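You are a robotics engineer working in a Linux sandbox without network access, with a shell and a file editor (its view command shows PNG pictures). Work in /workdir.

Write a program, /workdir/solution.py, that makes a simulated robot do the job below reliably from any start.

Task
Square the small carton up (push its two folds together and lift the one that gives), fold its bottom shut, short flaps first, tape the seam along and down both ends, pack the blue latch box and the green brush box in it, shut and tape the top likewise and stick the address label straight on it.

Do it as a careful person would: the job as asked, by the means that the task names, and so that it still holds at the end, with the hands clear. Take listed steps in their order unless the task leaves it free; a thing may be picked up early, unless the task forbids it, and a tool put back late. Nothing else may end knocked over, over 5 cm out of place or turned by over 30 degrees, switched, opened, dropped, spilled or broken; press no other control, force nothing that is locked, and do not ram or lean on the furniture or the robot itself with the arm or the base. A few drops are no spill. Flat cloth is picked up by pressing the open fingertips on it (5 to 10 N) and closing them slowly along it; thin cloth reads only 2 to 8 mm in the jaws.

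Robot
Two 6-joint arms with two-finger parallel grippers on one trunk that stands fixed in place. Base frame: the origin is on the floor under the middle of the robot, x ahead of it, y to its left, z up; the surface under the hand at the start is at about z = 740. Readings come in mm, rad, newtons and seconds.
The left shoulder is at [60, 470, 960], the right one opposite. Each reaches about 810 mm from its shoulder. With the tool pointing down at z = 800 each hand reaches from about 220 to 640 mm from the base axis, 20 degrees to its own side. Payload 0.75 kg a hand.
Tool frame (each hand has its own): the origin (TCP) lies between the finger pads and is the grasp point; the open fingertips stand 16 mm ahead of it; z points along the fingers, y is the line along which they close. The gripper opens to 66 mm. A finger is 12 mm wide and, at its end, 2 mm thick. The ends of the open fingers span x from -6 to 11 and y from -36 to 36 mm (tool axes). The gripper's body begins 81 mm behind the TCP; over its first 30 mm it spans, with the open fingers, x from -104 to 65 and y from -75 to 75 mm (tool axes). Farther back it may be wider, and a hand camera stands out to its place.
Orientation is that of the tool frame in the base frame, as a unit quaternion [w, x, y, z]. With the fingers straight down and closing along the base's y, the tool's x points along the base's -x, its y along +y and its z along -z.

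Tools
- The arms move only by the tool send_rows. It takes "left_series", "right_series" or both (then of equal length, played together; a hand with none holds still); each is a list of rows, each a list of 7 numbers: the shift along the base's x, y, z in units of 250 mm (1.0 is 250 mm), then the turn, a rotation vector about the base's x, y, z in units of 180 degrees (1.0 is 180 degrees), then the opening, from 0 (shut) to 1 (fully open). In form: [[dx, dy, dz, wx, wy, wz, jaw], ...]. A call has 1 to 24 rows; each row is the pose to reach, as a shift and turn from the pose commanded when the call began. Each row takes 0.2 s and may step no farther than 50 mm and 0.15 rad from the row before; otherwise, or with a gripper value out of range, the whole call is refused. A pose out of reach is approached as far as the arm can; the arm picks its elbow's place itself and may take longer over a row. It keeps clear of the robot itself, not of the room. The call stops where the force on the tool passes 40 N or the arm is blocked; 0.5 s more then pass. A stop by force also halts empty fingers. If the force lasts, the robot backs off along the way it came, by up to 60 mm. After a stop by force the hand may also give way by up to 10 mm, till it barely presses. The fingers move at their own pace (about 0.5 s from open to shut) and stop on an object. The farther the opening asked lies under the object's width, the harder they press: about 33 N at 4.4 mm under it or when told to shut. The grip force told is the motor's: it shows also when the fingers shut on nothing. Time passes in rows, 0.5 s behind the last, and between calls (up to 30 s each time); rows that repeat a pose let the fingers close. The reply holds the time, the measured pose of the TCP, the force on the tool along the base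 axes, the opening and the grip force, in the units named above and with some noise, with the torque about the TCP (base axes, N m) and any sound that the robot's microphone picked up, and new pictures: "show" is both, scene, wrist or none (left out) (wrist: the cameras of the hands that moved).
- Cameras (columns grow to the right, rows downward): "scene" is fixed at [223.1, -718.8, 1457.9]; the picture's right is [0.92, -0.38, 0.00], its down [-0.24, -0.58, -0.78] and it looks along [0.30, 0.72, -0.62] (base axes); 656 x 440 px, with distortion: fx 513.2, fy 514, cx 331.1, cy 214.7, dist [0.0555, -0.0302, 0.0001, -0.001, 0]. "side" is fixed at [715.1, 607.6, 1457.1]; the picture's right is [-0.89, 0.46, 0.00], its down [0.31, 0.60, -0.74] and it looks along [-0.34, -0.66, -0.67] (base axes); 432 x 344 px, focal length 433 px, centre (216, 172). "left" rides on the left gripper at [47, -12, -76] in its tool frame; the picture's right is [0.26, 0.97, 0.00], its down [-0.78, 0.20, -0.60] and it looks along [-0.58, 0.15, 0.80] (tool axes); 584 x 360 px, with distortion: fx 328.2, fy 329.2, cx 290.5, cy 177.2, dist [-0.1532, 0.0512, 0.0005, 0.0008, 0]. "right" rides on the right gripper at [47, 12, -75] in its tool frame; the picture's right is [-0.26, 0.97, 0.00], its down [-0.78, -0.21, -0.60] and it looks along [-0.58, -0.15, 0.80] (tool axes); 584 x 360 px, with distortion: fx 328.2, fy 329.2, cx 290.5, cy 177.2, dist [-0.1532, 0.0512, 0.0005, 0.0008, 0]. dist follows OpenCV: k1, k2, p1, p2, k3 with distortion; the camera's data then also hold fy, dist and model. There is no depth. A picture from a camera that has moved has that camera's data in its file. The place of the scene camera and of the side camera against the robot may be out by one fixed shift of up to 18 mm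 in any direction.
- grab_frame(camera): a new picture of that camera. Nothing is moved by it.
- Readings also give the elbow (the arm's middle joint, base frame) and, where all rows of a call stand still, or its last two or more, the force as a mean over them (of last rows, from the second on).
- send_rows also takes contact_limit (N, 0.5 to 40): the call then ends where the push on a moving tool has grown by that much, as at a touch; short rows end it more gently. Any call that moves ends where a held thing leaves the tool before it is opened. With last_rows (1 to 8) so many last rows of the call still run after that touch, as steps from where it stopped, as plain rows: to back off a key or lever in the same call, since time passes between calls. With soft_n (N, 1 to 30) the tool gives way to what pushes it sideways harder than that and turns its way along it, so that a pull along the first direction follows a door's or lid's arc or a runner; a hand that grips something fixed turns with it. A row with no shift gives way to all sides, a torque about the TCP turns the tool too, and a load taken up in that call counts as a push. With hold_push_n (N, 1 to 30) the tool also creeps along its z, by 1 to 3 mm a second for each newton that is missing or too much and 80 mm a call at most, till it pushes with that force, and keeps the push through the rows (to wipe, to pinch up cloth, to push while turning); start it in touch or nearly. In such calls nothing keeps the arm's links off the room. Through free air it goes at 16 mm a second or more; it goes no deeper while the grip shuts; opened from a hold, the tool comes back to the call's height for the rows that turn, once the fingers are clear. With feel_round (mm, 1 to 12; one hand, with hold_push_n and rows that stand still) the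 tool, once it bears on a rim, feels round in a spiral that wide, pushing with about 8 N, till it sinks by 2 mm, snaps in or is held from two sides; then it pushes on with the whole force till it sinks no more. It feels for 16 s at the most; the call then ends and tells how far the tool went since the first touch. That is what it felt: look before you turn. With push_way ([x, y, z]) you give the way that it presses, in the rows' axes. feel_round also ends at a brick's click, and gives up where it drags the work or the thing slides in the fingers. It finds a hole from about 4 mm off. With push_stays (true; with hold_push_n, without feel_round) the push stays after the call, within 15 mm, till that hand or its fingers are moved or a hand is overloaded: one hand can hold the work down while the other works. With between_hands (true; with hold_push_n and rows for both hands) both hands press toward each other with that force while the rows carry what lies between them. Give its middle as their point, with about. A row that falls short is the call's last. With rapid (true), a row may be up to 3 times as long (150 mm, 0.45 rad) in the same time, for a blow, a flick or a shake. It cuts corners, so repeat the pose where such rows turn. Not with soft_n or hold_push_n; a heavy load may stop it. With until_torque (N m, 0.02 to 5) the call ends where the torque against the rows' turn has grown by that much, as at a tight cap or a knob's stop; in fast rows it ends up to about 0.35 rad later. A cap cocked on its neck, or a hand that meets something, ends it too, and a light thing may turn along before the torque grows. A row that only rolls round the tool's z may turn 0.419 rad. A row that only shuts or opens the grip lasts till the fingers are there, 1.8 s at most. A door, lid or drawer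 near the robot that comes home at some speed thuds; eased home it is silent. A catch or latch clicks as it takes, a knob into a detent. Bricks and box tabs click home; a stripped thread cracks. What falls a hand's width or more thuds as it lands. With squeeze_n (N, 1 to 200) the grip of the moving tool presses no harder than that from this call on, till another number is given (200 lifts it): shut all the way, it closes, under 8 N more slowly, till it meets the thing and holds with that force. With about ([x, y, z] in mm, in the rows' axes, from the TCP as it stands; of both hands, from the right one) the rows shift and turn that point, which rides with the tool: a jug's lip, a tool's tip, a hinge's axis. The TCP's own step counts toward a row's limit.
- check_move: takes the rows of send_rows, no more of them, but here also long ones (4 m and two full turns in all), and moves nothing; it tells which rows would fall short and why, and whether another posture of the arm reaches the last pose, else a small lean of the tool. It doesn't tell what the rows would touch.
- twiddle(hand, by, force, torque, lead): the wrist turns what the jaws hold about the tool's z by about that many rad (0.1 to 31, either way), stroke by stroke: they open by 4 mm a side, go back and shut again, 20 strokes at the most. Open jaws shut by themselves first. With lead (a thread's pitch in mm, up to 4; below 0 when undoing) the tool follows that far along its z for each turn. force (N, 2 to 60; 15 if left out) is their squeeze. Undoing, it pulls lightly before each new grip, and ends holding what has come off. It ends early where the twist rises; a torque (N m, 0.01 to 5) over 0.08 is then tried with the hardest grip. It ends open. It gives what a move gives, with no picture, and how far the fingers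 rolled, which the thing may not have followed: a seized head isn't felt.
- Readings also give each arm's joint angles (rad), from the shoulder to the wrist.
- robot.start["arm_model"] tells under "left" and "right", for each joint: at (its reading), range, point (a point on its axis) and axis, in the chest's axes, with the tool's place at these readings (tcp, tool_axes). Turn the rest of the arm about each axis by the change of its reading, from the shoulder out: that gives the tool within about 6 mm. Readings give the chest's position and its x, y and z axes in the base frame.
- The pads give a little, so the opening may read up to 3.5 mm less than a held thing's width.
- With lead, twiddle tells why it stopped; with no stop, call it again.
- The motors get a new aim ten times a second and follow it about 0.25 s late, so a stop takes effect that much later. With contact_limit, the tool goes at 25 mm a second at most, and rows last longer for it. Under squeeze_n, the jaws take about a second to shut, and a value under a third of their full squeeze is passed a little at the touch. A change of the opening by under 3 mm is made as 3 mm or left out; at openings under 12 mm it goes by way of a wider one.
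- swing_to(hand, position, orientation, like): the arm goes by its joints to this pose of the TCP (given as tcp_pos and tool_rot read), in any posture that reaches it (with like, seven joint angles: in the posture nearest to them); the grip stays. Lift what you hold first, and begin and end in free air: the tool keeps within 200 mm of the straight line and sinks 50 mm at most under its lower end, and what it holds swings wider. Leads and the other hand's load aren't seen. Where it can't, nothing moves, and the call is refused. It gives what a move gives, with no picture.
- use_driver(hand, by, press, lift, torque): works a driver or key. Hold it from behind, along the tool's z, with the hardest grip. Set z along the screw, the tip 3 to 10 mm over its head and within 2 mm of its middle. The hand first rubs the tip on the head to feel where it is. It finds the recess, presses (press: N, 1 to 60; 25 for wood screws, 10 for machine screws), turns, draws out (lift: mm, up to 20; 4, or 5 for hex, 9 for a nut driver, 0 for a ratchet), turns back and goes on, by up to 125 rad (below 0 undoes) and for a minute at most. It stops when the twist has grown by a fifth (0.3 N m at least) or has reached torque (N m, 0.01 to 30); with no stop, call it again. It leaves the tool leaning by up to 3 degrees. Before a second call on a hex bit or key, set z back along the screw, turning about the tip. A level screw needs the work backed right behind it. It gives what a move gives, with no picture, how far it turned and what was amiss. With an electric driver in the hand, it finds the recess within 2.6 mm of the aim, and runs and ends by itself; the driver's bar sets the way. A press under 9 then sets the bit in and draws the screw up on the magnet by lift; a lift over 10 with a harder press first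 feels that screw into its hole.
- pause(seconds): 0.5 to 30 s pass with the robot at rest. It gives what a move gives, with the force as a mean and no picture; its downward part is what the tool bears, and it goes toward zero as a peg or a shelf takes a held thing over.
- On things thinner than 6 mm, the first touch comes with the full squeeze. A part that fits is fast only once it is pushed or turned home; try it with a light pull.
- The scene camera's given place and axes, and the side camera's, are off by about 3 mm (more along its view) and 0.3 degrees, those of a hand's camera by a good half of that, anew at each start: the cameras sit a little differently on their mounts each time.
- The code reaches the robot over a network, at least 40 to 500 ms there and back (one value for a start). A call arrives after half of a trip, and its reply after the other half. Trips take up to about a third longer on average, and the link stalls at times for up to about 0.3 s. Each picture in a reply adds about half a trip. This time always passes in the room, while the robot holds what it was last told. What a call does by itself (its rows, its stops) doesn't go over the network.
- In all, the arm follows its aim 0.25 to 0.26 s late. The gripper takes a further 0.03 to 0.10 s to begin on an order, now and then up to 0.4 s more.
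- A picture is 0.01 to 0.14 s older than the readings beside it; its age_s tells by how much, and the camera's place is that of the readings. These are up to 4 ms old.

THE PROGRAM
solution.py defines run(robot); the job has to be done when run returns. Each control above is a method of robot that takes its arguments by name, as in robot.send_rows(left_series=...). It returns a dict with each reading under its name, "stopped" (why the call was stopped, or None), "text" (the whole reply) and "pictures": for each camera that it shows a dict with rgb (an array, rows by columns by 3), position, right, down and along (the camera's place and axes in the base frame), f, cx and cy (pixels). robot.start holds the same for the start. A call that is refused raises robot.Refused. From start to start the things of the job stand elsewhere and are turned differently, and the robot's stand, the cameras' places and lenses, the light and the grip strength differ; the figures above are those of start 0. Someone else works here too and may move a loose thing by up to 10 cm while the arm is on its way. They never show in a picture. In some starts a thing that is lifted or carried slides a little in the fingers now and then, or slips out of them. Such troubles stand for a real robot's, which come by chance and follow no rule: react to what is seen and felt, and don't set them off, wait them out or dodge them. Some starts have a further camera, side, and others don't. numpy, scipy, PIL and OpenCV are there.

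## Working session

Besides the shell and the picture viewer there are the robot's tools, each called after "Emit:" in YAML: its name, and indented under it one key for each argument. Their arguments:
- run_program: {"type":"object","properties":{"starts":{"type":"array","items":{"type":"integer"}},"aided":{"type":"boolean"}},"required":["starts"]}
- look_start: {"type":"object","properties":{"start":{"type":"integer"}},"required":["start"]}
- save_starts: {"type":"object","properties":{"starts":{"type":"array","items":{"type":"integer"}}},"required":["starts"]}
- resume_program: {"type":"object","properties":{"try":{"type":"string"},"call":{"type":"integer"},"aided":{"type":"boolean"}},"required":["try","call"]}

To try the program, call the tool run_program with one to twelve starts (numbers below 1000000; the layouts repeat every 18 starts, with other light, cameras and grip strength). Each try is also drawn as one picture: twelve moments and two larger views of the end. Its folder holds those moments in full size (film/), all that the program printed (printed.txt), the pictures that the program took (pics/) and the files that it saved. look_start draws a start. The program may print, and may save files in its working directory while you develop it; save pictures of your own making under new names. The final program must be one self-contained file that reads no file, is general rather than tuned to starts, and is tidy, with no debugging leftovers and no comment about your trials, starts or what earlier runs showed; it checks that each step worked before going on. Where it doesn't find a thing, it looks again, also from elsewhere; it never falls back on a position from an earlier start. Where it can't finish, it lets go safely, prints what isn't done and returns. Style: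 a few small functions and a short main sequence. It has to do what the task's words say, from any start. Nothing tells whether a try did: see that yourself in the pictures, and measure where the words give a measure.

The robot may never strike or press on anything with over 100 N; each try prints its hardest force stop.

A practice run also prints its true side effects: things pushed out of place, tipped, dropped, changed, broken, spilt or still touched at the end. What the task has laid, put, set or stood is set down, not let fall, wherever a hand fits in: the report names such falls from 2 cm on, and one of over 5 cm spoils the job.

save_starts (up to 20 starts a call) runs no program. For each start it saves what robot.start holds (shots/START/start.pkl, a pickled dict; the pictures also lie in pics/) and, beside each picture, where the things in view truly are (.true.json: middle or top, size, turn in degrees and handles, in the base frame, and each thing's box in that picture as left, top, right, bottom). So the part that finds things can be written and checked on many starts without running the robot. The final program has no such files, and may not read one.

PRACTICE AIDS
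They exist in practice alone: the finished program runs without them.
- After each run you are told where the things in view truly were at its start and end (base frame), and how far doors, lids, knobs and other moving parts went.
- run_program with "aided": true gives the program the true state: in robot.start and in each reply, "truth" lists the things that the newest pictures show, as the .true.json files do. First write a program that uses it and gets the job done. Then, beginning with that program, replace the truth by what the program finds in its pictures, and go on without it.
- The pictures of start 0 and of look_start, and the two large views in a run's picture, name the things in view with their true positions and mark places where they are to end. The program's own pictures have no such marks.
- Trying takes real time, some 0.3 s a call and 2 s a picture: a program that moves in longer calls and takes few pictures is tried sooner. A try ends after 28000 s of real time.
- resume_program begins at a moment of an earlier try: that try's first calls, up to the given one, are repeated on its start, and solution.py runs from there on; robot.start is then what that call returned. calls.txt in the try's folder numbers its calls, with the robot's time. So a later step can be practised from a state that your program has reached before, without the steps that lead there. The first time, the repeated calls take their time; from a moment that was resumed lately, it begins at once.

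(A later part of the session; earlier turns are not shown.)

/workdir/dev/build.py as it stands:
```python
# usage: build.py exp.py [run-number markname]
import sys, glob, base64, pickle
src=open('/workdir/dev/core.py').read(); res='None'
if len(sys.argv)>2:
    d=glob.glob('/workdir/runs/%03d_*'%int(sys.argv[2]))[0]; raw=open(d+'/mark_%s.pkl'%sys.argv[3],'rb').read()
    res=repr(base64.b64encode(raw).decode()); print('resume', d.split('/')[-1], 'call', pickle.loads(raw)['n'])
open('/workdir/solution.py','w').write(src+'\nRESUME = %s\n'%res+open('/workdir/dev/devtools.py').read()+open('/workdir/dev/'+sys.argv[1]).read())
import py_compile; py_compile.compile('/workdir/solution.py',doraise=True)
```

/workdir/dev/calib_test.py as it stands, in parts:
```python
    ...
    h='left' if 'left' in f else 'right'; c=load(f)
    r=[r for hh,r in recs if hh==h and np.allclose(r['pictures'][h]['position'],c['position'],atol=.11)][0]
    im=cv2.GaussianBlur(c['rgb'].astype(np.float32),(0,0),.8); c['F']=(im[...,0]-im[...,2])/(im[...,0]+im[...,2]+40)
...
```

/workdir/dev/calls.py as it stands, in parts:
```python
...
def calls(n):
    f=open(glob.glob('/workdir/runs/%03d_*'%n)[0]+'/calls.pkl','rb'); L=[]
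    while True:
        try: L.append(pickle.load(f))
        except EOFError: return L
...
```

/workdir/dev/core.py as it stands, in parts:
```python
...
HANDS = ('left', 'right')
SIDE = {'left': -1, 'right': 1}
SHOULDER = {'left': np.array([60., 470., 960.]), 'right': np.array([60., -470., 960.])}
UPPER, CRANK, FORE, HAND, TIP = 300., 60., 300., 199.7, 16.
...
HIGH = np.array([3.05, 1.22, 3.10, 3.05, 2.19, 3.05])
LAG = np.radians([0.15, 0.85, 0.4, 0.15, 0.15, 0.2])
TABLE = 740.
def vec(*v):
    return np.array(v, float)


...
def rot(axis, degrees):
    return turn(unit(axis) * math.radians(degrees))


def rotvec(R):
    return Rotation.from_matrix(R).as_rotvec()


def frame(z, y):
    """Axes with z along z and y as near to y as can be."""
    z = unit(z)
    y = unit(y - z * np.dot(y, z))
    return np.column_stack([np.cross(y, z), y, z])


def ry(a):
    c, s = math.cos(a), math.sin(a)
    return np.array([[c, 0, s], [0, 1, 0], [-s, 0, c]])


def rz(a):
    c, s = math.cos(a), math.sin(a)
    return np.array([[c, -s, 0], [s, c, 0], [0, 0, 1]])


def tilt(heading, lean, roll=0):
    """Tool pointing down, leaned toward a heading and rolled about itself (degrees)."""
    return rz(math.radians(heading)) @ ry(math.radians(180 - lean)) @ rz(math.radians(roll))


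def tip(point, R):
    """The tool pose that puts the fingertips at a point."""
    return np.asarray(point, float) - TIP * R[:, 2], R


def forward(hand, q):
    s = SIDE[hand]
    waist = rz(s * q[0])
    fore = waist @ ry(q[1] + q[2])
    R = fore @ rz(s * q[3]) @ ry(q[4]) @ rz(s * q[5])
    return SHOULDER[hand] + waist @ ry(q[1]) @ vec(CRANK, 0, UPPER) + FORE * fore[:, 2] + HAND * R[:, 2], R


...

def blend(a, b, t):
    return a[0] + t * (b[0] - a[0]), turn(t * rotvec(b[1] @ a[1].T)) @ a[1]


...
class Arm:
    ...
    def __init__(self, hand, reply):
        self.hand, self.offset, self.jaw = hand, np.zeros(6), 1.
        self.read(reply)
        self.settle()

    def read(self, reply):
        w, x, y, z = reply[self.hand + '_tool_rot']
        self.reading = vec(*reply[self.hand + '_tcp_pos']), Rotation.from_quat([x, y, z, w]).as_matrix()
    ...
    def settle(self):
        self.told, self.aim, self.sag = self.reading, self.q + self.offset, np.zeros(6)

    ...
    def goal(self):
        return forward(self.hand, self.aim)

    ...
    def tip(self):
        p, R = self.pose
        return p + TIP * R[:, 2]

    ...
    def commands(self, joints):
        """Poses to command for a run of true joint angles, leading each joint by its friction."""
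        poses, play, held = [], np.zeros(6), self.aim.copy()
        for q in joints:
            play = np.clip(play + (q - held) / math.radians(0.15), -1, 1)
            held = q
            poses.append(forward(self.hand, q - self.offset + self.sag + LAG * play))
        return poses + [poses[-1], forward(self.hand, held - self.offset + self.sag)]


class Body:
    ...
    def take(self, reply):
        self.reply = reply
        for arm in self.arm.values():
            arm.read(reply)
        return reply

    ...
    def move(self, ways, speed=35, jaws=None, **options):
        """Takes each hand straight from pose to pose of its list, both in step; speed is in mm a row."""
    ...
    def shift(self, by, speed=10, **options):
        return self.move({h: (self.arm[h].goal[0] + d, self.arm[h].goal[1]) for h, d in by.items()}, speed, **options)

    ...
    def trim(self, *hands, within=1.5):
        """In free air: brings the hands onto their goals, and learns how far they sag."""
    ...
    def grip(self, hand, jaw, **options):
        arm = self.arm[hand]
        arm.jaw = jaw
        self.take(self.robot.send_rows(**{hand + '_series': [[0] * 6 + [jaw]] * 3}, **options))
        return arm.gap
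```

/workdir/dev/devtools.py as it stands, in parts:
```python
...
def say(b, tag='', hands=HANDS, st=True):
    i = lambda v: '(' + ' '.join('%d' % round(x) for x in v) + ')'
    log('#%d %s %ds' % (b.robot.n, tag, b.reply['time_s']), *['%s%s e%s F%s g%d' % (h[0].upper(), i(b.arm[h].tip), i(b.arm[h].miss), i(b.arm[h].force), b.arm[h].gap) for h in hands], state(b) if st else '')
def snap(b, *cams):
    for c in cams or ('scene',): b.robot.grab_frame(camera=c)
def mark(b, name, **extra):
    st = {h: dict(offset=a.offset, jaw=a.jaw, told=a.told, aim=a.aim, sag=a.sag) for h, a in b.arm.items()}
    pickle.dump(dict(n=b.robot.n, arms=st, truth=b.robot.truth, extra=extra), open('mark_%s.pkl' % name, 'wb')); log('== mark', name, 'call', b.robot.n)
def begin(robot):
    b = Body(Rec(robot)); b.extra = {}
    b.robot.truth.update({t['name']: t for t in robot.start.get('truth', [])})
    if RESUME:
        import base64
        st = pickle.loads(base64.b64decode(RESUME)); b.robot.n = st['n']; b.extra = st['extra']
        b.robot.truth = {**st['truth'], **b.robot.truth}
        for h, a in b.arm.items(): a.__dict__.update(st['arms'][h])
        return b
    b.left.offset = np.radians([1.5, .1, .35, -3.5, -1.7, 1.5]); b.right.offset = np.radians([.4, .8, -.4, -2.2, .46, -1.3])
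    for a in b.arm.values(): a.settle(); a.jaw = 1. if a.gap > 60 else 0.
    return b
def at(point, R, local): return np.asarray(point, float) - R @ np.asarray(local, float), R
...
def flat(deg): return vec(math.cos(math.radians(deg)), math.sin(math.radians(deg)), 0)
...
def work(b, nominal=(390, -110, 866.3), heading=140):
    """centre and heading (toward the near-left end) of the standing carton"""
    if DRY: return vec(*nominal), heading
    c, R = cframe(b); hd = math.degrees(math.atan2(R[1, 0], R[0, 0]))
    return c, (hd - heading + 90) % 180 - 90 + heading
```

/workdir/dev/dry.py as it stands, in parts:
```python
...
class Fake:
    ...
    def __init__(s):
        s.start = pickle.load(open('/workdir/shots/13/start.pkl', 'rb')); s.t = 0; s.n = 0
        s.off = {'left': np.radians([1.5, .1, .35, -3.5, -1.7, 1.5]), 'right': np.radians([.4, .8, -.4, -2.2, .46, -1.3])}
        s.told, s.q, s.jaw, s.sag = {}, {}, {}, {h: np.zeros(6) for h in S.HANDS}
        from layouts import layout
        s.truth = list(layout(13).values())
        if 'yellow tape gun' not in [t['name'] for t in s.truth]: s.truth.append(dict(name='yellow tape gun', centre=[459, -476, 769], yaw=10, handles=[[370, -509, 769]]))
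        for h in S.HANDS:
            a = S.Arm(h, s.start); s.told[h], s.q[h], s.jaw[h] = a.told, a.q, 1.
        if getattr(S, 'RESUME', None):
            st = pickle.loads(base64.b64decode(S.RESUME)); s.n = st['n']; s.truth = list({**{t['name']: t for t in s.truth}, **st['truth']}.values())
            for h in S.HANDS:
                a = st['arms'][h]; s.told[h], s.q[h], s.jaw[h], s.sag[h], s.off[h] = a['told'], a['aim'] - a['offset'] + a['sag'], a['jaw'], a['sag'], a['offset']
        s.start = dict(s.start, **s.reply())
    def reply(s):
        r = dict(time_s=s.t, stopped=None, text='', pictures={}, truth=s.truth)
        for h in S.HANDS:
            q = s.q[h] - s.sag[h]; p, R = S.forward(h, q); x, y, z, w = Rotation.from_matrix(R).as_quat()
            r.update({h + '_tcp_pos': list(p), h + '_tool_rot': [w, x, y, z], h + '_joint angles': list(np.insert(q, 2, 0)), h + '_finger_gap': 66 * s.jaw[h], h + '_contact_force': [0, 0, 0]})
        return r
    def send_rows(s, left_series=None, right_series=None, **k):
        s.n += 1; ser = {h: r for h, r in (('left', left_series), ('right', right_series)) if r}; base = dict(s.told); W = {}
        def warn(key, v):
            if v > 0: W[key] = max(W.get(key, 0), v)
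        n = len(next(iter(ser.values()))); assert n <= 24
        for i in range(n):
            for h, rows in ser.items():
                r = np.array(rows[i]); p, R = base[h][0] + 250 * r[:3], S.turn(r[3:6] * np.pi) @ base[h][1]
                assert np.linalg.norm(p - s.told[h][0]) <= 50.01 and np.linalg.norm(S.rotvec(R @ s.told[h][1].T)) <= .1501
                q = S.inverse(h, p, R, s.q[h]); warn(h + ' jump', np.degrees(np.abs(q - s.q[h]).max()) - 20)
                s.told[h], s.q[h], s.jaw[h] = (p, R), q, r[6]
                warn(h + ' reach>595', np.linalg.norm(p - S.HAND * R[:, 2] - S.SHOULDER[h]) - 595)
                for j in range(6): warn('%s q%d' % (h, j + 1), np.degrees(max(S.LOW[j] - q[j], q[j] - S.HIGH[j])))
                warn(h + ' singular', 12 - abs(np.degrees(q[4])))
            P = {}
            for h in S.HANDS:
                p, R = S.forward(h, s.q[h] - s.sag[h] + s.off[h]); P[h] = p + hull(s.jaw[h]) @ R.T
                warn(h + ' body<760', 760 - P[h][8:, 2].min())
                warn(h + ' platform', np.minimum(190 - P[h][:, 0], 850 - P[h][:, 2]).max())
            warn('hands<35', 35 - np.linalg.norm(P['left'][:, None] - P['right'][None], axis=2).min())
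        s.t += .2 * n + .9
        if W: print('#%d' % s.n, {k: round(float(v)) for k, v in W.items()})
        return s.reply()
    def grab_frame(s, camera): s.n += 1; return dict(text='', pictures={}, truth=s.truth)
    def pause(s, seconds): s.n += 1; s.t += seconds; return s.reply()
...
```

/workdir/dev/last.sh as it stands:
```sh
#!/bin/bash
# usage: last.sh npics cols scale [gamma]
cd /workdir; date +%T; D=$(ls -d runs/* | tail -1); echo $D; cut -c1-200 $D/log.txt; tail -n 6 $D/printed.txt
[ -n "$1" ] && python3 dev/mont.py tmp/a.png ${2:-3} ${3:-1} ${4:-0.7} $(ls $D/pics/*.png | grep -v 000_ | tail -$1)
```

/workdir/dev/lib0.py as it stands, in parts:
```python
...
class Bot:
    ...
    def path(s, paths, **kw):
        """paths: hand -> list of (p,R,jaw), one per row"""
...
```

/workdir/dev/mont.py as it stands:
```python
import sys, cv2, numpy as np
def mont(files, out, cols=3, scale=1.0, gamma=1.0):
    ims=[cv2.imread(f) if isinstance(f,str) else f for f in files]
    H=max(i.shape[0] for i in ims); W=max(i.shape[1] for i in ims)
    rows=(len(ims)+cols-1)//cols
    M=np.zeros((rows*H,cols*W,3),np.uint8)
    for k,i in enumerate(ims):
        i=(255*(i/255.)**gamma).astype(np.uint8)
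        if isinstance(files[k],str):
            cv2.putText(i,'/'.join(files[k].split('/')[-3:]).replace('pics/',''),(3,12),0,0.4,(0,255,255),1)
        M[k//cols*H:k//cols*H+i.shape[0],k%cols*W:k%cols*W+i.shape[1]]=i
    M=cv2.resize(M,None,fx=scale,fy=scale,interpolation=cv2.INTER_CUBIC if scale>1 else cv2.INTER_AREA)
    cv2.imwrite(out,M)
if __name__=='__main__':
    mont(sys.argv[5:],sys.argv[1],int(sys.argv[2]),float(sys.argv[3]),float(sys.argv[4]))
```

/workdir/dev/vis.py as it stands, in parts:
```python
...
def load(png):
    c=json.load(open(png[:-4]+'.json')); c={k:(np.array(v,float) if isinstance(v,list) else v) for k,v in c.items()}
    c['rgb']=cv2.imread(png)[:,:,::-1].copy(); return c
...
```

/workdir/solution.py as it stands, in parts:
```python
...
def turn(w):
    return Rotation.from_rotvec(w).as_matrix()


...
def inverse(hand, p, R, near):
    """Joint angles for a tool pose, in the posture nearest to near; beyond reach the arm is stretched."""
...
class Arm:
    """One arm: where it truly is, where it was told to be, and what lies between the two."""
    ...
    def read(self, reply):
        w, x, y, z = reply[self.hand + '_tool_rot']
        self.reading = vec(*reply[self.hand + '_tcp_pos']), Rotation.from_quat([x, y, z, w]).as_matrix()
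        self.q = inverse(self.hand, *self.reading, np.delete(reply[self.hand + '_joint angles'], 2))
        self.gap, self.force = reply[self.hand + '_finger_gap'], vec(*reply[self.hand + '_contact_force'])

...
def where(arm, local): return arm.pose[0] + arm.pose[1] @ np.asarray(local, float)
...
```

```bash
cd /workdir && dev/last.sh 3 3 0.8
```

```text
20:20:44
runs/022_start13
[0.7 0.7 0. ] [307. -44. 913.] [ 0.7 -0.7  0. ]
#58 grip 120s R(307 -44 959) e(0 0 0) F(-1 -2 0) g2 w85 b[0 0 0 0] t[1 0 0 0] c(393 -115 866) h-40 e1z0.00 e2z0.00 e3z-1.00
#59 at12 123s R(314 -51 960) e(0 0 1) F(0 0 1) g2 w85 b[0 10 0 0] t[1 0 0 0] c(393 -116 867) h-40 e1z-0.01 e2z-0.00 e3z-1.00
#60 open 125s R(314 -51 960) e(0 0 2) F(0 1 -1) g65 w85 b[0 1 0 0] t[1 0 0 0] c(396 -118 866) h-40 e1z0.00 e2z0.00 e3z-1.00
#62 follow 0.7 129s R(308 -45 966) e(0 -1 7) F(0 -1 0) g65 w85 b[0 1 0 0] t[1 0 0 0] c(396 -118 866) h-40 e1z0.00 e2z0.00 e3z-1.00
#64 follow 0.7 132s R(307 -45 966) e(0 0 7) F(2 1 1) g65 w85 b[0 1 0 0] t[1 0 0 0] c(396 -118 866) h-40 e1z0.00 e2z0.00 e3z-1.00
#65 grip 134s R(308 -45 966) e(0 -1 7) F(-1 -2 0) g2 w85 b[0 0 0 0] t[1 0 0 0] c(394 -116 866) h-40 e1z0.00 e2z0.00 e3z-1.00
#66 at25 137s R(321 -58 961) e(0 0 6) F(-2 -2 1) g2 w85 b[0 22 0 0] t[1 0 1 0] c(392 -113 866) h-40 e1z-0.00 e2z0.00 e3z-1.00
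#67 open 139s R(321 -58 962) e(0 0 6) F(-1 -2 -2) g66 w85 b[0 7 0 0] t[1 0 1 0] c(399 -120 866) h-40 e1z0.00 e2z0.00 e3z-1.00
#69 follow 6.9 143s R(311 -49 966) e(0 -1 7) F(-2 -4 -3) g66 w85 b[0 7 0 0] t[1 0 1 0] c(399 -120 866) h-40 e1z0.00 e2z0.00 e3z-1.00
#71 follow 6.9 146s R(311 -48 966) e(0 -1 7) F(0 -1 0) g66 w85 b[0 7 0 0] t[1 0 1 0] c(399 -120 866) h-40 e1z0.00 e2z0.00 e3z-1.00
#72 grip 148s R(311 -48 966) e(0 -1 7) F(0 0 0) g2 w85 b[0 6 0 0] t[1 0 1 0] c(393 -115 866) h-40 e1z-0.00 e2z-0.00 e3z-1.00
#73 at45 152s R(331 -68 953) e(1 -1 6) F(-1 -1 0) g2 w85 b[0 42 0 -1] t[1 0 1 0] c(391 -112 867) h-40 e1z-0.01 e2z0.00 e3z-1.00
== mark p45 call 75
#76 open 156s R(331 -68 953) e(0 -1 6) F(0 -1 -1) g66 w85 b[0 20 0 -1] t[1 0 1 0] c(400 -119 866) h-40 e1z0.00 e2z0.00 e3z-1.00
#78 follow 19.6 160s R(318 -55 958) e(0 0 1) F(1 2 -2) g66 w85 b[0 20 0 -1] t[1 0 1 0] c(400 -119 866) h-40 e1z0.00 e2z0.00 e3z-1.00
#80 follow 19.6 164s R(318 -55 958) e(0 0 1) F(3 2 -1) g66 w85 b[0 20 0 -1] t[1 0 1 0] c(400 -119 866) h-40 e1z0.00 e2z0.00 e3z-1.00
#82 end 171s R(336 -71 1023) e(1 0 0) F(2 2 0) g66 w85 b[0 20 0 -1] t[1 0 1 0] c(400 -119 866) h-40 e1z0.00 e2z0.00 e3z-1.00
```

```bash
cd /workdir
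cat > dev/e7.py <<'E'
def run(robot):
    b = begin(robot); b.grip('right', 0.7); b.shift({'right': -70 * b.right.goal[1][:, 2]}, 20); snap(b, 'scene'); b.take(b.robot.pause(seconds=0.5))
    c, hd = work(b); d = flat(hd)
    Rs = {'left': tilt(hd + 180, 30), 'right': tilt(hd, 27, 180)}; sg = {'left': 1, 'right': -1}
    def way(pts): return {h: [tip(c + sg[h] * (110 - s) * d + (46.7 + z) * Z, Rs[h]) for s, z in pts] for h in HANDS}
    b.move(way([(-25, 90)]), jaws={'left': 0, 'right': 0}); b.move(way([(-25, 48)])); b.trim('left', 'right'); say(b, 'short0'); mark(b, 'ready')
    b.move(way([(15, 48), (35, 30)]), 15); say(b, 'short1')
    b.move(way([(42, 6)]), 10); say(b, 'short2'); snap(b, 'scene')
    b.move(way([(30, 45), (10, 70)]), 10); say(b, 'released')
    b.move(way([(30, 40), (42, 6), (40, -10)]), 10); say(b, 'short3')
    b.move(way([(42, 6), (30, 50)]), 10); say(b, 'released')
    b.move(way([(42, 6), (40, -10), (35, -24)]), 10); say(b, 'short4'); snap(b, 'scene', 'side')
    b.move(way([(42, -8), (40, 40)]), 10); say(b, 'released')
    b.move(way([(42, -8), (36, -33)]), 10); say(b, 'short5')
    b.move(way([(42, -8), (40, 40)]), 10); say(b, 'released')
    b.move(way([(0, 100)])); b.take(b.robot.pause(seconds=10)); snap(b, 'scene', 'side'); say(b, 'up')
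    mark(b, 'shorts')
E
python3 dev/build.py e7.py 22 p45 && python3 dev/dry.py
```

```text
resume 022_start13 call 75
#80 {'right reach>595': 4}
dry ok: 46 s, calls 97
```

Emit:
resume_program:
  try: "022_start13"
  call: 75
  aided: true

```text
start 13: the program ran to its end; ended at 210 s after 24 calls; force stops 0; side effects: none; picture: runs/023_start13/film.png
truly, at the start (base frame, mm): small carton middle [445.0, -55.0, 742.0], turned -90.0 degrees; blue latch box middle [562.0, 100.0, 760.0], turned -76.0 degrees; small carton inside top [400.0, -55.0, 818.0], turned -90.0 degrees; green brush box middle [321.0, 248.0, 756.0], turned -106.0 degrees; address label middle [550.0, 220.0, 815.0], turned -90.0 degrees; label feeder middle [576.0, 220.0, 777.0], turned -90.0 degrees; small carton back bottom flap middle [356.0, -205.0, 751.0], turned to 0.0 degrees (shut 90.0, open 0.0); small carton front bottom flap middle [356.0, -55.0, 742.0], turned to 0.0 degrees (shut 90.0, open 0.0); small carton left bottom flap middle [360.0, -20.0, 748.0], turned to 0.0 degrees (shut 90.0, open 0.0); small carton left wall middle [445.0, -20.0, 748.0], turned to 2.0 degrees (shut 90.0, open 0.0); small carton back wall middle [445.0, -205.0, 751.0], turned to 178.0 degrees (shut 90.0, open 0.0); small carton left top flap middle [530.0, -20.0, 748.0], turned to 0.0 degrees (shut 90.0, open 0.0); small carton back top flap middle [534.0, -205.0, 751.0], turned to 0.0 degrees (shut 90.0, open 0.0); small carton front top flap middle [534.0, -55.0, 742.0], turned to 0.0 degrees (shut 90.0, open 0.0)
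truly, at the end (base frame, mm): small carton middle [449.0, -58.0, 866.0], turned 144.0 degrees; blue latch box middle [563.0, 113.0, 760.0], turned -89.0 degrees; small carton inside top [403.0, -119.0, 911.0], turned 144.0 degrees; green brush box middle [321.0, 248.0, 756.0], turned -106.0 degrees; address label middle [550.0, 220.0, 815.0], turned -90.0 degrees; small carton right bottom flap middle [336.0, -72.0, 933.0], turned to 59.5 degrees (shut 90.0, open 0.0); small carton left bottom flap middle [466.0, -164.0, 935.0], turned to 55.5 degrees (shut 90.0, open 0.0); small carton back bottom flap middle [352.0, -178.0, 955.0], turned to -1.1 degrees (shut 90.0, open 0.0); small carton right wall middle [310.0, -51.0, 866.0], turned to 87.3 degrees (shut 90.0, open 0.0); small carton front bottom flap middle [449.0, -57.0, 955.0], turned to -0.5 degrees (shut 90.0, open 0.0); small carton left wall middle [490.0, -184.0, 866.0], turned to 87.3 degrees (shut 90.0, open 0.0); small carton back wall middle [352.0, -177.0, 866.0], turned to 92.7 degrees (shut 90.0, open 0.0); small carton right top flap middle [310.0, -51.0, 782.0], turned to -0.0 degrees (shut 90.0, open 0.0); small carton left top flap middle [490.0, -183.0, 782.0], turned to 0.8 degrees (shut 90.0, open 0.0); small carton back top flap middle [352.0, -177.0, 778.0], turned to 0.0 degrees (shut 90.0, open 0.0); small carton front top flap middle [448.0, -58.0, 778.0], turned to 1.0 degrees (shut 90.0, open 0.0)
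truly, parts that move: small carton back bottom flap turns from 90 (shut) to 0 (open) degrees: 0 at the start, -3.1 to 0 on the way, -1.1 at the end; small carton front bottom flap turns from 90 (shut) to 0 (open) degrees: 0 at the start, -1.5 to 0.1 on the way, -0.5 at the end; small carton left bottom flap turns from 90 (shut) to 0 (open) degrees: 0 at the start, 0 to 98.1 on the way, 55.5 at the end; small carton left wall turns from 90 (shut) to 0 (open) degrees: 2 at the start, 2 to 87.7 on the way, 87.3 at the end; small carton back wall turns from 90 (shut) to 0 (open) degrees: 178 at the start, 92.3 to 178 on the way, 92.7 at the end; small carton left top flap turns from 90 (shut) to 0 (open) degrees: 0 at the start, 0 to 0.8 on the way, 0.8 at the end; small carton back top flap turns from 90 (shut) to 0 (open) degrees: 0 at the start, -0.9 to 0.2 on the way, 0 at the end; small carton front top flap turns from 90 (shut) to 0 (open) degrees: 0 at the start, 0 to 2.3 on the way, 1 at the end
```

```bash
cd /workdir && dev/last.sh 4 2 0.9
```

```text
20:26:42
runs/023_start13
#83 short0 168s L(298 -33 961) e(1 -1 0) F(1 -3 1) g0 R(503 -207 961) e(0 0 0) F(5 2 0) g0 w85 b[0 20 0 -1] t[1 0 1 0] c(400 -119 866) h-40 e1z0.00 e2z0.00 e3z-1.00
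== mark ready call 83
#84 short1 171s L(338 -73 944) e(-5 -2 1) F(-3 -1 3) g0 R(463 -175 950) e(6 -7 7) F(0 -4 -1) g0 w85 b[37 55 -1 -3] t[1 0 1 0] c(396 -115 866) h-37 e1z0.00 e2z0.00 e3z-1.00
#85 short2 173s L(347 -78 930) e(-1 -2 11) F(-5 8 2) g0 R(453 -165 927) e(1 -1 8) F(1 0 3) g0 w87 b[69 76 -2 -2] t[1 0 2 -1] c(399 -116 866) h-36 e1z0.00 e2z0.00 e3z-1.00
#87 released 176s L(325 -56 975) e(2 -1 -8) F(4 -4 1) g0 R(476 -185 993) e(-1 -1 10) F(4 3 2) g0 w87 b[35 39 -2 -2] t[1 0 2 -1] c(401 -116 866) h-36 e1z0.00 e2z0.00 e3z-1.00
#88 short3 180s L(350 -77 912) e(3 -2 9) F(0 -2 8) g0 R(453 -163 920) e(-1 2 17) F(-1 0 5) g0 w87 b[80 103 -1 -2] t[1 0 1 0] c(402 -118 866) h-35 e1z0.00 e2z0.00 e3z-1.00
#89 released 183s L(339 -68 953) e(0 0 -9) F(0 1 -2) g0 R(461 -172 975) e(-1 0 12) F(-10 -5 -3) g0 w87 b[41 54 -1 -2] t[1 0 1 0] c(399 -116 866) h-36 e1z0.00 e2z0.00 e3z-1.00
#90 short4 186s L(349 -76 911) e(6 -4 22) F(4 -8 15) g0 R(454 -162 906) e(-3 6 17) F(3 4 11) g0 w88 b[98 103 -1 -1] t[1 0 2 -1] c(400 -116 866) h-36 e1z0.00 e2z0.00 e3z-1.00
#93 released 190s L(347 -74 942) e(1 0 -11) F(-1 3 -2) g0 R(452 -165 955) e(-1 0 2) F(-2 -2 -3) g0 w88 b[53 59 -1 -1] t[1 0 1 0] c(399 -116 866) h-37 e1z0.00 e2z0.00 e3z-1.00
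#94 short5 193s L(350 -78 912) e(6 -6 31) F(4 -8 19) g0 R(455 -161 906) e(-2 6 26) F(4 2 18) g0 w88 b[98 102 0 -1] t[1 0 2 -1] c(400 -116 866) h-36 e1z0.00 e2z0.00 e3z-1.00
#95 released 196s L(347 -73 944) e(1 1 -9) F(0 1 -2) g0 R(453 -165 956) e(0 1 3) F(-2 -1 -3) g0 w87 b[56 60 0 -1] t[1 0 1 0] c(400 -117 866) h-37 e1z0.00 e2z0.00 e3z-1.00
#99 up 208s L(317 -51 1006) e(0 -3 -7) F(2 -4 1) g0 R(483 -192 1027) e(-1 -1 14) F(-5 -2 -1) g0 w87 b[56 60 0 -1] t[1 0 1 0] c(400 -117 866) h-37 e1z0.00 e2z0.00 e3z-1.00
== mark shorts call 99
```

```bash
cd /workdir && cat > dev/crop.py <<'E'
# crop.py out scale cx,cy,cz half files...   (crop round a base-frame point)
import sys, json, cv2, numpy as np
out, sc, P, half = sys.argv[1], float(sys.argv[2]), np.array([float(x) for x in sys.argv[3].split(',')]), float(sys.argv[4]); T=[]
for f in sys.argv[5:]:
    c=json.load(open(f[:-4]+'.json')); c=c.get('camera',c) if isinstance(c.get('camera'),dict) else c
    d=P-np.array(c['position']); z=d@np.array(c['along']); fx=c.get('f',c.get('fx'))
    u=c['cx']+fx*(d@np.array(c['right']))/z; v=c['cy']+fx*(d@np.array(c['down']))/z; h=fx*half/z
    n=int(sc); k=n/(2*h); M=np.array([[k,0,n/2-k*u],[0,k,n/2-k*v]])
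    im=cv2.warpAffine(cv2.imread(f),M,(n,n),flags=cv2.INTER_CUBIC); im=(255*(im/255.)**0.7).astype(np.uint8)
    cv2.putText(im,f.split('/')[-1],(3,12),0,0.4,(0,255,255),1); T.append(im)
cols=min(len(T),max(1,1400//int(sc)))
while len(T)%cols: T.append(0*T[0])
cv2.imwrite(out,np.vstack([np.hstack(T[i:i+cols]) for i in range(0,len(T),cols)]))
E
python3 dev/crop.py tmp/a.png 450 400,-117,930 220 $(ls runs/023_start13/pics/*.png | tail -4 | head -3)
```

```text
(no output)
```

View /workdir/tmp/a.png

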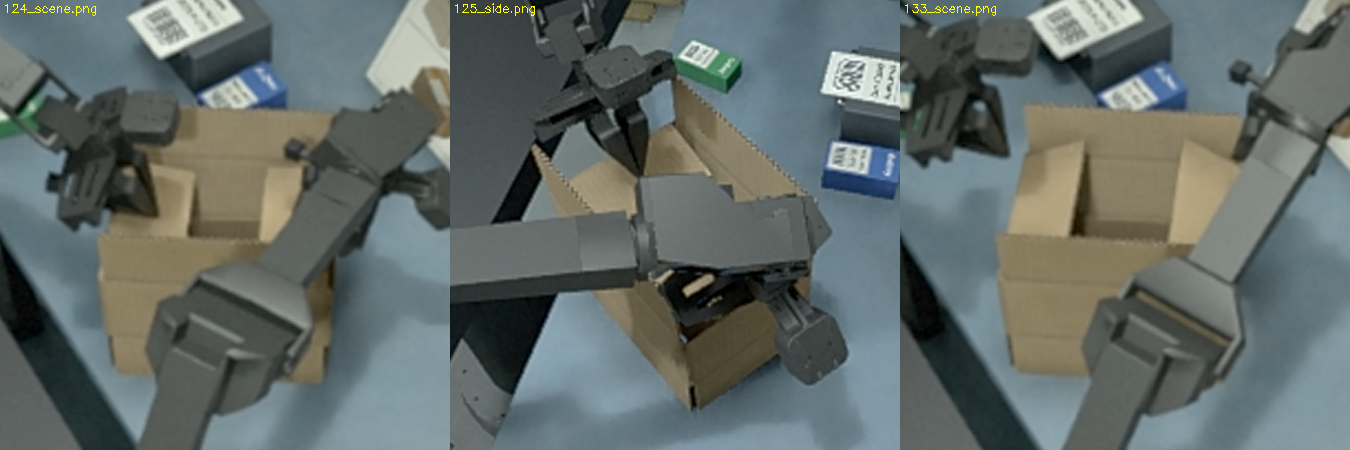

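```bash
cd /workdir
cat > dev/jointdata.py <<'E'
import sys, glob, pickle, base64, re, numpy as np
sys.path.insert(0,'/workdir/dev'); from calls import calls; from core import *
def series(n):
    L=calls(n); d=glob.glob('/workdir/runs/%03d_*'%n)[0]; src=open(d+'/solution.py').read()
    m=re.search(r"RESUME = '(.*)'",src); st=pickle.loads(base64.b64decode(m.group(1))) if m else None
    out={}
    for h in HANDS:
        a=Arm(h,L[0][2]); told=st['arms'][h]['told'] if st else a.told; u=inverse(h,*told,a.q); t=L[0][2]['time_s']; q=a.q; S=[]
        for name,k,r,_ in L[1:]:
            if h+'_tcp_pos' not in r: continue
            a.read(r); U=[]
            rows=k.get(h+'_series') if name=='send_rows' else None
            if rows:
                uu=u
                for row in rows:
                    row=np.array(row); P=(told[0]+250*row[:3],turn(row[3:6]*np.pi)@told[1]); uu=inverse(h,*P,uu); U.append(uu)
            ok=not r.get('stopped') and not any(x in k for x in ('contact_limit','hold_push_n','soft_n')) and name in('send_rows','pause')
            S.append(dict(run=n,q0=q,u0=u,U=np.array(U),T=r['time_s']-t,q1=a.q.copy(),ok=ok,F=a.force))
            if rows: told=a.reading if r.get('stopped') else P
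            u=inverse(h,*told,a.q); q=a.q.copy(); t=r['time_s']
        out[h]=S
    return out
if __name__=='__main__':
    D=[]
    for n in range(13,24):
        try:
            s=series(n)
            for h in HANDS: D+=[dict(x,h=h) for x in s[h] if x['ok']]
        except Exception as e: print(n,e)
    pickle.dump(D,open('/workdir/tmp/jd.pkl','wb')); print(len(D), sum(len(x['U'])>0 for x in D))
E
python3 dev/jointdata.py; cat > tmp/fitj.py <<'E'
import pickle, numpy as np, sys
from scipy.optimize import least_squares
D=pickle.load(open('/workdir/tmp/jd.pkl','rb'))
D=[x for x in D if x['T']<9 and x['run']>=19]
dt=.025; N=int(9/dt)
def cmd(x):
    n=len(x['U']); t=np.arange(N)*dt-(9-x['T'])   # time since previous reply
    if n==0: return np.tile(x['u0'],(N,1)),t
    t0=x['T']-0.2*n-0.5-LAT
    ts=t0+0.2*np.arange(n+1); U=np.vstack([x['u0'],x['U']])
    return np.column_stack([np.interp(t,ts,U[:,j]) for j in range(6)]),t
LAT=.25
print('overhead',np.percentile([x['T']-.2*len(x['U'])-.5 for x in D if len(x['U'])],[5,25,50,75,95]))
C=[cmd(x) for x in D]; U=np.degrees(np.array([c[0] for c in C])); A=np.array([c[1]>=0 for c in C]); q0=np.degrees([x['q0'] for x in D]); q1=np.degrees([x['q1'] for x in D])
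H=np.array([x['h']=='left' for x in D])
r1=np.radians(q1)
rad=300*np.sin(r1[:,1])+60*np.cos(r1[:,1])+300*np.sin(r1[:,1]+r1[:,2])
def sim(p,j):
    tau,c,T,gl,gr,gk,ck=p; q=q0[:,j].copy(); g=np.where(H,gl,gr)+gk*(rad-450)/200; cc=c+ck*(rad-450)/200
    for i in range(N):
        e=U[:,i,j]-q+g; s=np.clip(e,-cc,cc)
        q+=A[:,i]*((e-s)*(1-np.exp(-dt/tau))+s*dt/T)
    return q-q1[:,j]
for j in range(6):
    r=least_squares(sim,[.3,.5,8,0,0,0,0],args=(j,),loss='cauchy',f_scale=.08,bounds=([.02,0,.3,-3,-3,-3,-1],[3,3,200,3,3,3,1]))
    e=np.abs(r.fun); raw=np.abs(U[:,-1,j]-q1[:,j]); print(j,np.round(r.x,2),'res',np.round(np.percentile(e,[50,80,95]),2),'raw',np.round(np.percentile(raw,[50,80,95]),2))
E
python3 tmp/fitj.py
```

```text
568 400
overhead [0.4 0.4 0.5 0.6 1.7]
0 [ 3.000e-02  4.600e-01  8.771e+01 -3.600e-01 -1.600e-01  5.700e-01
 -6.200e-01] res [0.03 0.13 0.8 ] raw [0.34 0.69 0.75]
1 [ 3.000e-02  1.330e+00  7.248e+01  5.100e-01  3.300e-01  5.400e-01
 -1.800e-01] res [0.06 0.29 1.03] raw [0.56 0.98 1.52]
2 [ 2.0000e-02  3.9000e-01  1.6744e+02 -5.0000e-02  2.0000e-01  9.9000e-01
  1.4000e-01] res [0.08 0.37 1.13] raw [0.53 0.93 1.33]
3 [ 3.0000e-02  9.4000e-01  1.3931e+02  3.0000e-02  1.1000e-01 -1.4000e-01
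 -4.4000e-01] res [0.08 0.38 1.45] raw [0.7  1.15 1.38]
4 [ 3.000e-02  2.600e-01  3.428e+01  2.900e-01  1.700e-01 -1.270e+00
 -4.400e-01] res [0.11 0.34 1.75] raw [0.36 1.49 1.59]
5 [ 3.0000e-02  5.2000e-01  1.0894e+02 -8.1000e-01  1.1000e-01  8.1000e-01
 -1.0000e+00] res [0.08 0.3  1.52] raw [0.58 0.89 1.43]
```

```bash
cd /workdir && cat > tmp/plotj.py <<'E'
import pickle, numpy as np, cv2, sys
sys.path.insert(0,'dev'); from core import *
D=pickle.load(open('/workdir/tmp/jd.pkl','rb'))
D=[x for x in D if len(x['U'])>2 and x['run']>=16]
def grav(h,q):
    # d(height)/dq for a mass at mid-hand plus forearm and upper arm
    def U(q):
        p,R=forward(h,q); w=p-HAND*R[:,2]; e=w-FORE*(rz(SIDE[h]*q[0])@ry(q[1]+q[2]))[:,2]
        return 0.9*(p-115*R[:,2]-10*R[:,0])[2]+0.5*w[2]+0.9*(w+e)[2]/2+0.8*e[2]/2
    return np.array([(U(q+1e-4*d)-U(q))/1e-4 for d in np.eye(6)])*9.81/1000
W,Hh=440,330; im=np.full((2*Hh,3*W,3),255,np.uint8)
for j in range(6):
    ox,oy=(j%3)*W,(j//3)*Hh; P=[]
    for x in D:
        U=np.degrees(np.vstack([x['u0'],x['U']])[:,j]); q0,q1=np.degrees(x['q0'][j]),np.degrees(x['q1'][j])
        d=U[-3]-U[max(0,len(U)-6)]
        if abs(d)<1.0 or abs(q1-q0)<1.5: continue
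        g=grav(x['h'],x['q1'])[j] if j else x['q1'][0]
        P.append((g,q1-U[-2],d>0,x['h']=='left'))
    g=np.array([p[0] for p in P]); lo,hi=g.min(),g.max()
    for k in range(-3,4): cv2.line(im,(ox+20,oy+Hh//2-50*k),(ox+W-20,oy+Hh//2-50*k),(200,200,200) if k else (0,0,0),1)
    for a,e,up,l in P: cv2.circle(im,(int(ox+30+(a-lo)/(hi-lo)*(W-60)),int(oy+Hh/2-50*np.clip(e,-3.1,3.1))),3,(0,0,255) if up else (255,0,0),-1 if l else 1)
    cv2.putText(im,'j%d %.2f..%.2f'%(j+1,lo,hi),(ox+25,oy+12),0,0.45,(0,0,0),1)
cv2.imwrite('tmp/a.png',im)
E
python3 tmp/plotj.py
```

```text
(no output)
```

View /workdir/tmp/a.png

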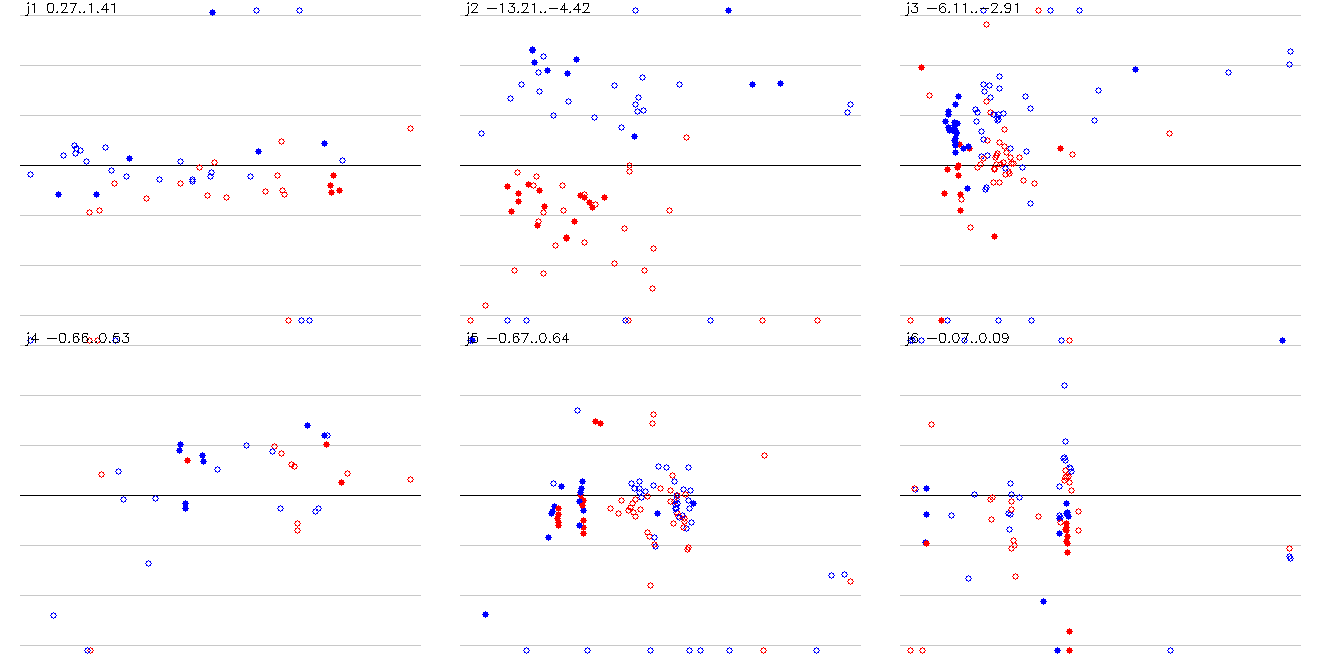

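```bash
cd /workdir && cat > tmp/fitj2.py <<'E'
import pickle, numpy as np, sys
sys.path.insert(0,'dev'); from core import *
np.set_printoptions(precision=2,suppress=True,linewidth=200)
D=pickle.load(open('/workdir/tmp/jd.pkl','rb'))
def grav(h,q):
    def U(q):
        p,R=forward(h,q); w=p-HAND*R[:,2]; e=w-FORE*(rz(SIDE[h]*q[0])@ry(q[1]+q[2]))[:,2]
        return 0.9*(p-115*R[:,2]-10*R[:,0])[2]+0.5*w[2]+0.9*(w+e)[2]/2+0.8*e[2]/2
    return np.array([(U(q+1e-4*d)-U(q))/1e-4 for d in np.eye(6)])*9.81/1000
def jac(h,q):
    p,R=forward(h,q); J=np.zeros((6,6))
    for j in range(6):
        p2,R2=forward(h,q+1e-5*np.eye(6)[j]); J[:3,j]=(p2-p)/1e-5; J[3:,j]=rotvec(R2@R.T)/1e-5
    return J
for h in HANDS:
    E=[x for x in D if x['h']==h and x['run']>=19 and len(x['U'])>0 and np.linalg.norm(x['F'])<14]
    for x in E:
        x['UU']=np.vstack([x['u0'],x['U']]); x['g']=grav(h,x['q1']); x['Ji']=np.linalg.inv(jac(h,x['q1'])); p,R=forward(h,x['q1']); x['R']=R; x['d']=np.linalg.norm(p-HAND*R[:,2]-SHOULDER[h])
    E=[x for x in E if x['d']<580]
    def res(p,body=False):
        off=np.r_[p[:3],np.radians(p[3:6])]; c0,c1,k=p[6:12],p[12:18],p[18:24]; out=[]
        for x in E:
            o=off.copy()
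            if body: o[3:]=x['R']@off[3:]
            U=np.degrees(x['UU']+x['Ji']@o)-k*x['g']; c=c0+c1*np.abs(x['g']); q=np.degrees(x['q0'])
            for u in U[1:]: q=np.clip(q,u-c,u+c)
            out.append(q-np.degrees(x['q1']))
        return np.r_[np.ravel(out),0.3*c1,0.3*k]
    for body in (False,True):
        r=least_squares(res,np.r_[np.zeros(6),.15,.9,.4,.15,.15,.2,np.zeros(12)],args=(body,),loss='cauchy',f_scale=.1,max_nfev=40)
        e=np.abs(r.fun[:-12].reshape(-1,6)); print(h,body,len(E),'off',r.x[:6],'\n c0',r.x[6:12],'c1',r.x[12:18],'k',r.x[18:],'\n res50',np.percentile(e,50,0),'res90',np.percentile(e,90,0))
E
python3 tmp/fitj2.py
```

```text
left False 42 off [ 0.29 -0.52 11.4  -1.27 -0.08 -0.24] 
 c0 [0.22 1.2  0.96 0.14 0.08 0.01] c1 [ 0.    0.   -0.08 -0.06  0.27 -0.  ] k [ 0.    0.15  0.09 -0.21 -0.44 -0.01] 
 res50 [0.07 0.07 0.15 0.1  0.15 0.1 ] res90 [0.38 0.45 0.49 0.45 0.44 0.34]
left True 42 off [-0.4   1.17  7.96  0.61 -0.3   0.05] 
 c0 [ 0.22  0.93  0.49  0.14 -0.1   0.16] c1 [ 0.    0.03  0.   -0.04  0.78 -0.01] k [-0.    0.13  0.04  0.19 -1.27 -0.01] 
 res50 [0.08 0.1  0.13 0.08 0.15 0.12] res90 [0.37 0.45 0.4  0.46 0.46 0.46]
right False 76 off [-0.51 -0.8   3.55  0.24 -0.26 -0.26] 
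 c0 [ 0.34  1.26  3.68  1.05 -0.04  0.7 ] c1 [-0.    0.01 -0.6  -0.89  2.78  0.06] k [-0.    0.09  0.03 -0.6   0.61  0.11] 
 res50 [0.11 0.09 0.1  0.15 0.1  0.21] res90 [0.57 0.85 0.48 1.2  0.61 1.04]
right True 76 off [-0.18 -1.    9.01 -0.94 -0.83  0.06] 
 c0 [ 0.21  1.21  0.77 -0.01  0.19  0.15] c1 [ 0.    0.01 -0.04  0.66  0.03 -0.14] k [-0.    0.15  0.03  0.67  0.37  0.03] 
 res50 [0.05 0.1  0.08 0.1  0.07 0.07] res90 [0.2  0.44 0.34 0.24 0.39 0.25]
```

```bash
cd /workdir && cat > tmp/fitj3.py <<'E'
exec(open('tmp/fitj2.py').read().split('for h in HANDS:')[0])
dt=.05; N=int(8/dt); LAT=.25
def cmd(x):
    n=len(x['U']); t=np.arange(N)*dt-(8-x['T'])
    if n==0: return np.tile(x['u0'],(N,1)),t
    ts=x['T']-0.2*n-0.5-LAT+0.2*np.arange(n+1); U=np.vstack([x['u0'],x['U']])
    return np.column_stack([np.interp(t,ts,U[:,j]) for j in range(6)]),t
for h in HANDS:
    E=[x for x in D if x['h']==h and x['run']>=19 and np.linalg.norm(x['F'])<14 and x['T']<8]
    for x in E:
        x['g']=grav(h,x['q1']); x['Ji']=np.linalg.inv(jac(h,x['q1'])); p,R=forward(h,x['q1']); x['R']=R; x['d']=np.linalg.norm(p-HAND*R[:,2]-SHOULDER[h])
    E=[x for x in E if x['d']<575]
    C=[cmd(x) for x in E]; U=np.degrees([c[0] for c in C]); A=np.array([c[1]>=0 for c in C])[:,:,None]
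    q0,q1=np.degrees([x['q0'] for x in E]),np.degrees([x['q1'] for x in E]); G=np.array([x['g'] for x in E]); Ji=np.array([x['Ji'] for x in E]); R=np.array([x['R'] for x in E])
    def res(p):
        o=np.c_[np.tile(p[:3],(len(E),1)),R@np.radians(p[3:6])]; g=np.degrees(np.einsum('nij,nj->ni',Ji,o))-p[12:18]*G
        c,tau,T=p[6:12],np.exp(p[18:24]),np.exp(p[24]); q=q0.copy(); a=1-np.exp(-dt/tau)
        for i in range(N):
            e=U[:,i]+g-q; s=np.clip(e,-c,c); q+=A[:,i]*((e-s)*a+s*dt/T)
        return np.r_[np.ravel(q-q1),0.2*p[12:18],.02*(p[18:24]+2)]
    r=least_squares(res,np.r_[0,0,8,0,0,0,.2,1.,.5,.15,.15,.15,0,.14,.03,0,0,0,np.full(6,-2.),3],loss='cauchy',f_scale=.1,max_nfev=50); p=r.x
    e=np.abs(r.fun[:-12].reshape(-1,6)); print(h,len(E),'off',p[:6],'\n c',p[6:12],'k',p[12:18],'tau',np.exp(p[18:24]),'T',np.exp(p[24]),'\n res50',np.percentile(e,50,0),'res90',np.percentile(e,90,0))
E
python3 tmp/fitj3.py
```

```text
left 106 off [ 0.4  -0.91  7.86  0.86 -0.73  0.08] 
 c [0.19 1.2  0.48 0.14 0.14 0.28] k [-0.    0.12  0.07  0.08  0.23 -0.  ] tau [0.11 0.1  0.06 0.12 0.05 0.05] T 42939.688280463255 
 res50 [0.01 0.01 0.03 0.03 0.04 0.04] res90 [0.11 0.19 0.24 0.2  0.31 0.25]
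right 95 off [-0.02 -0.93  9.14 -0.96 -0.86  0.06] 
 c [0.16 1.24 0.58 0.11 0.21 0.16] k [-0.    0.16  0.04  0.62  0.29  0.02] tau [0.12 0.09 0.04 0.13 0.05 0.05] T 40.70135691659283 
 res50 [0.04 0.07 0.08 0.09 0.08 0.06] res90 [0.19 0.41 0.31 0.24 0.41 0.24]
```

```bash
cd /workdir && python3 - <<'E'
s=open('dev/core.py').read()
s=s.replace("LAG = np.radians([0.15, 0.85, 0.4, 0.15, 0.15, 0.2])","LAG = np.radians([0.18, 1.2, 0.53, 0.13, 0.17, 0.2])")
s=s.replace('''def blend(a, b, t):''','''def droop(hand, q):
    """How far the arm's weight turns its joints from where they are told to be."""
    p, R = forward(hand, q)
    return np.radians([0, 0.0027 * math.hypot(*(p - 100 * R[:, 2] - SHOULDER[hand])[:2]), 0.22, 0, 0, 0])


def blend(a, b, t):''')
s=s.replace('''        self.read(reply)
        self.settle()

    def read''','''        self.read(reply)
        self.settle()
        self.told = forward(hand, self.q - droop(hand, self.q))[0], frame(-Z, self.reading[1][:, 1])

    def read''')
s=s.replace('''            poses.append(forward(self.hand, q - self.offset + self.sag + LAG * play))
        return poses + [poses[-1], forward(self.hand, held - self.offset + self.sag)]''','''            rest = q - self.offset + self.sag - droop(self.hand, q)
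            poses.append(forward(self.hand, rest + LAG * play))
        return poses + [poses[-1], forward(self.hand, rest)]''')
open('dev/core.py','w').write(s)
s=open('dev/devtools.py').read()
s=s.replace("pickle.dump(dict(n=b.robot.n, arms=st,","pickle.dump(dict(v=2, n=b.robot.n, arms=st,")
s=s.replace('''a.__dict__.update(st['arms'][h])
''','''a.__dict__.update(st['arms'][h])
        if 'v' not in st:
            for a, w in ((b.left, [.86, -.73, .08]), (b.right, [-.96, -.86, .06])):
                a.told = a.told[0] + vec(0, -.9, 8.5), a.told[1] @ turn(np.radians(w)); a.sag = np.zeros(6)
''')
s=s.replace("for a in b.arm.values(): a.settle(); a.jaw","for a in b.arm.values(): a.aim = a.q + a.offset; a.jaw")
open('dev/devtools.py','w').write(s)
s=open('dev/dry.py').read()
s=s.replace("a['aim'] - a['offset'] + a['sag'], a['jaw'], a['sag'], a['offset']","a['aim'] - a['offset'] + a['sag'], a['jaw'], a['sag'], a['offset']\n                s.q[h] = s.q[h] - S.droop(h, a['aim'])\n                if 'v' not in st: s.told[h] = (a['told'][0] + S.vec(0, -.9, 8.5), a['told'][1] @ S.turn(np.radians([.86, -.73, .08] if h == 'left' else [-.96, -.86, .06]))); s.q[h] = s.q[h] - a['sag']; s.sag[h] = np.zeros(6)")
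s=s.replace("s.told[h], s.q[h], s.jaw[h] = a.told, a.q, 1.","s.told[h], s.q[h], s.jaw[h] = a.told, a.q - S.droop(h, a.q), 1.")
s=s.replace("q = s.q[h] - s.sag[h]; p, R","q = s.q[h] - s.sag[h] + S.droop(h, s.q[h]); p, R")
s=s.replace("s.q[h] - s.sag[h] + s.off[h])","s.q[h] - s.sag[h] + S.droop(h, s.q[h]) + s.off[h])")
open('dev/dry.py','w').write(s)
E
cat > dev/e8.py <<'E'
def run(robot):
    b = begin(robot); b.take(b.robot.grab_frame(camera='scene')) if 0 else snap(b, 'scene'); b.take(b.robot.pause(seconds=0.5))
    c, hd = work(b, (400, -117, 866.3), 143); d = flat(hd)
    Rs = {'left': tilt(hd + 180, 27), 'right': rot(d, -12) @ tilt(hd, 27, 180)}; sg = {'left': 1, 'right': -1}
    Rs['right'] = tilt(hd, 27, 180)
    def way(pts): return {h: [tip(c + sg[h] * (110 - s) * d + (46.7 + z) * Z, Rs[h]) for s, z in pts] for h in HANDS}
    b.move(way([(28, 55)])); say(b, 'above'); b.trim('left', 'right'); say(b, 'trimmed')
    b.move(way([(28, 5), (27, -8)]), 10); say(b, 'short3')
    b.move(way([(22, -22)]), 6); say(b, 'short4')
    b.move(way([(28, -5), (28, 30)]), 10); say(b, 'released')
    b.move(way([(28, -5), (18, -36)]), 6); say(b, 'short5'); snap(b, 'scene', 'side')
    b.move(way([(28, -5), (28, 30)]), 10); say(b, 'released')
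    b.move(way([(0, 100)])); b.take(b.robot.pause(seconds=5)); snap(b, 'scene', 'side'); say(b, 'up')
    mark(b, 'shorts')
E
python3 dev/build.py e8.py 23 shorts && python3 dev/dry.py
```

```text
resume 023_start13 call 99
#110 {'right reach>595': 10}
dry ok: 22 s, calls 113
```

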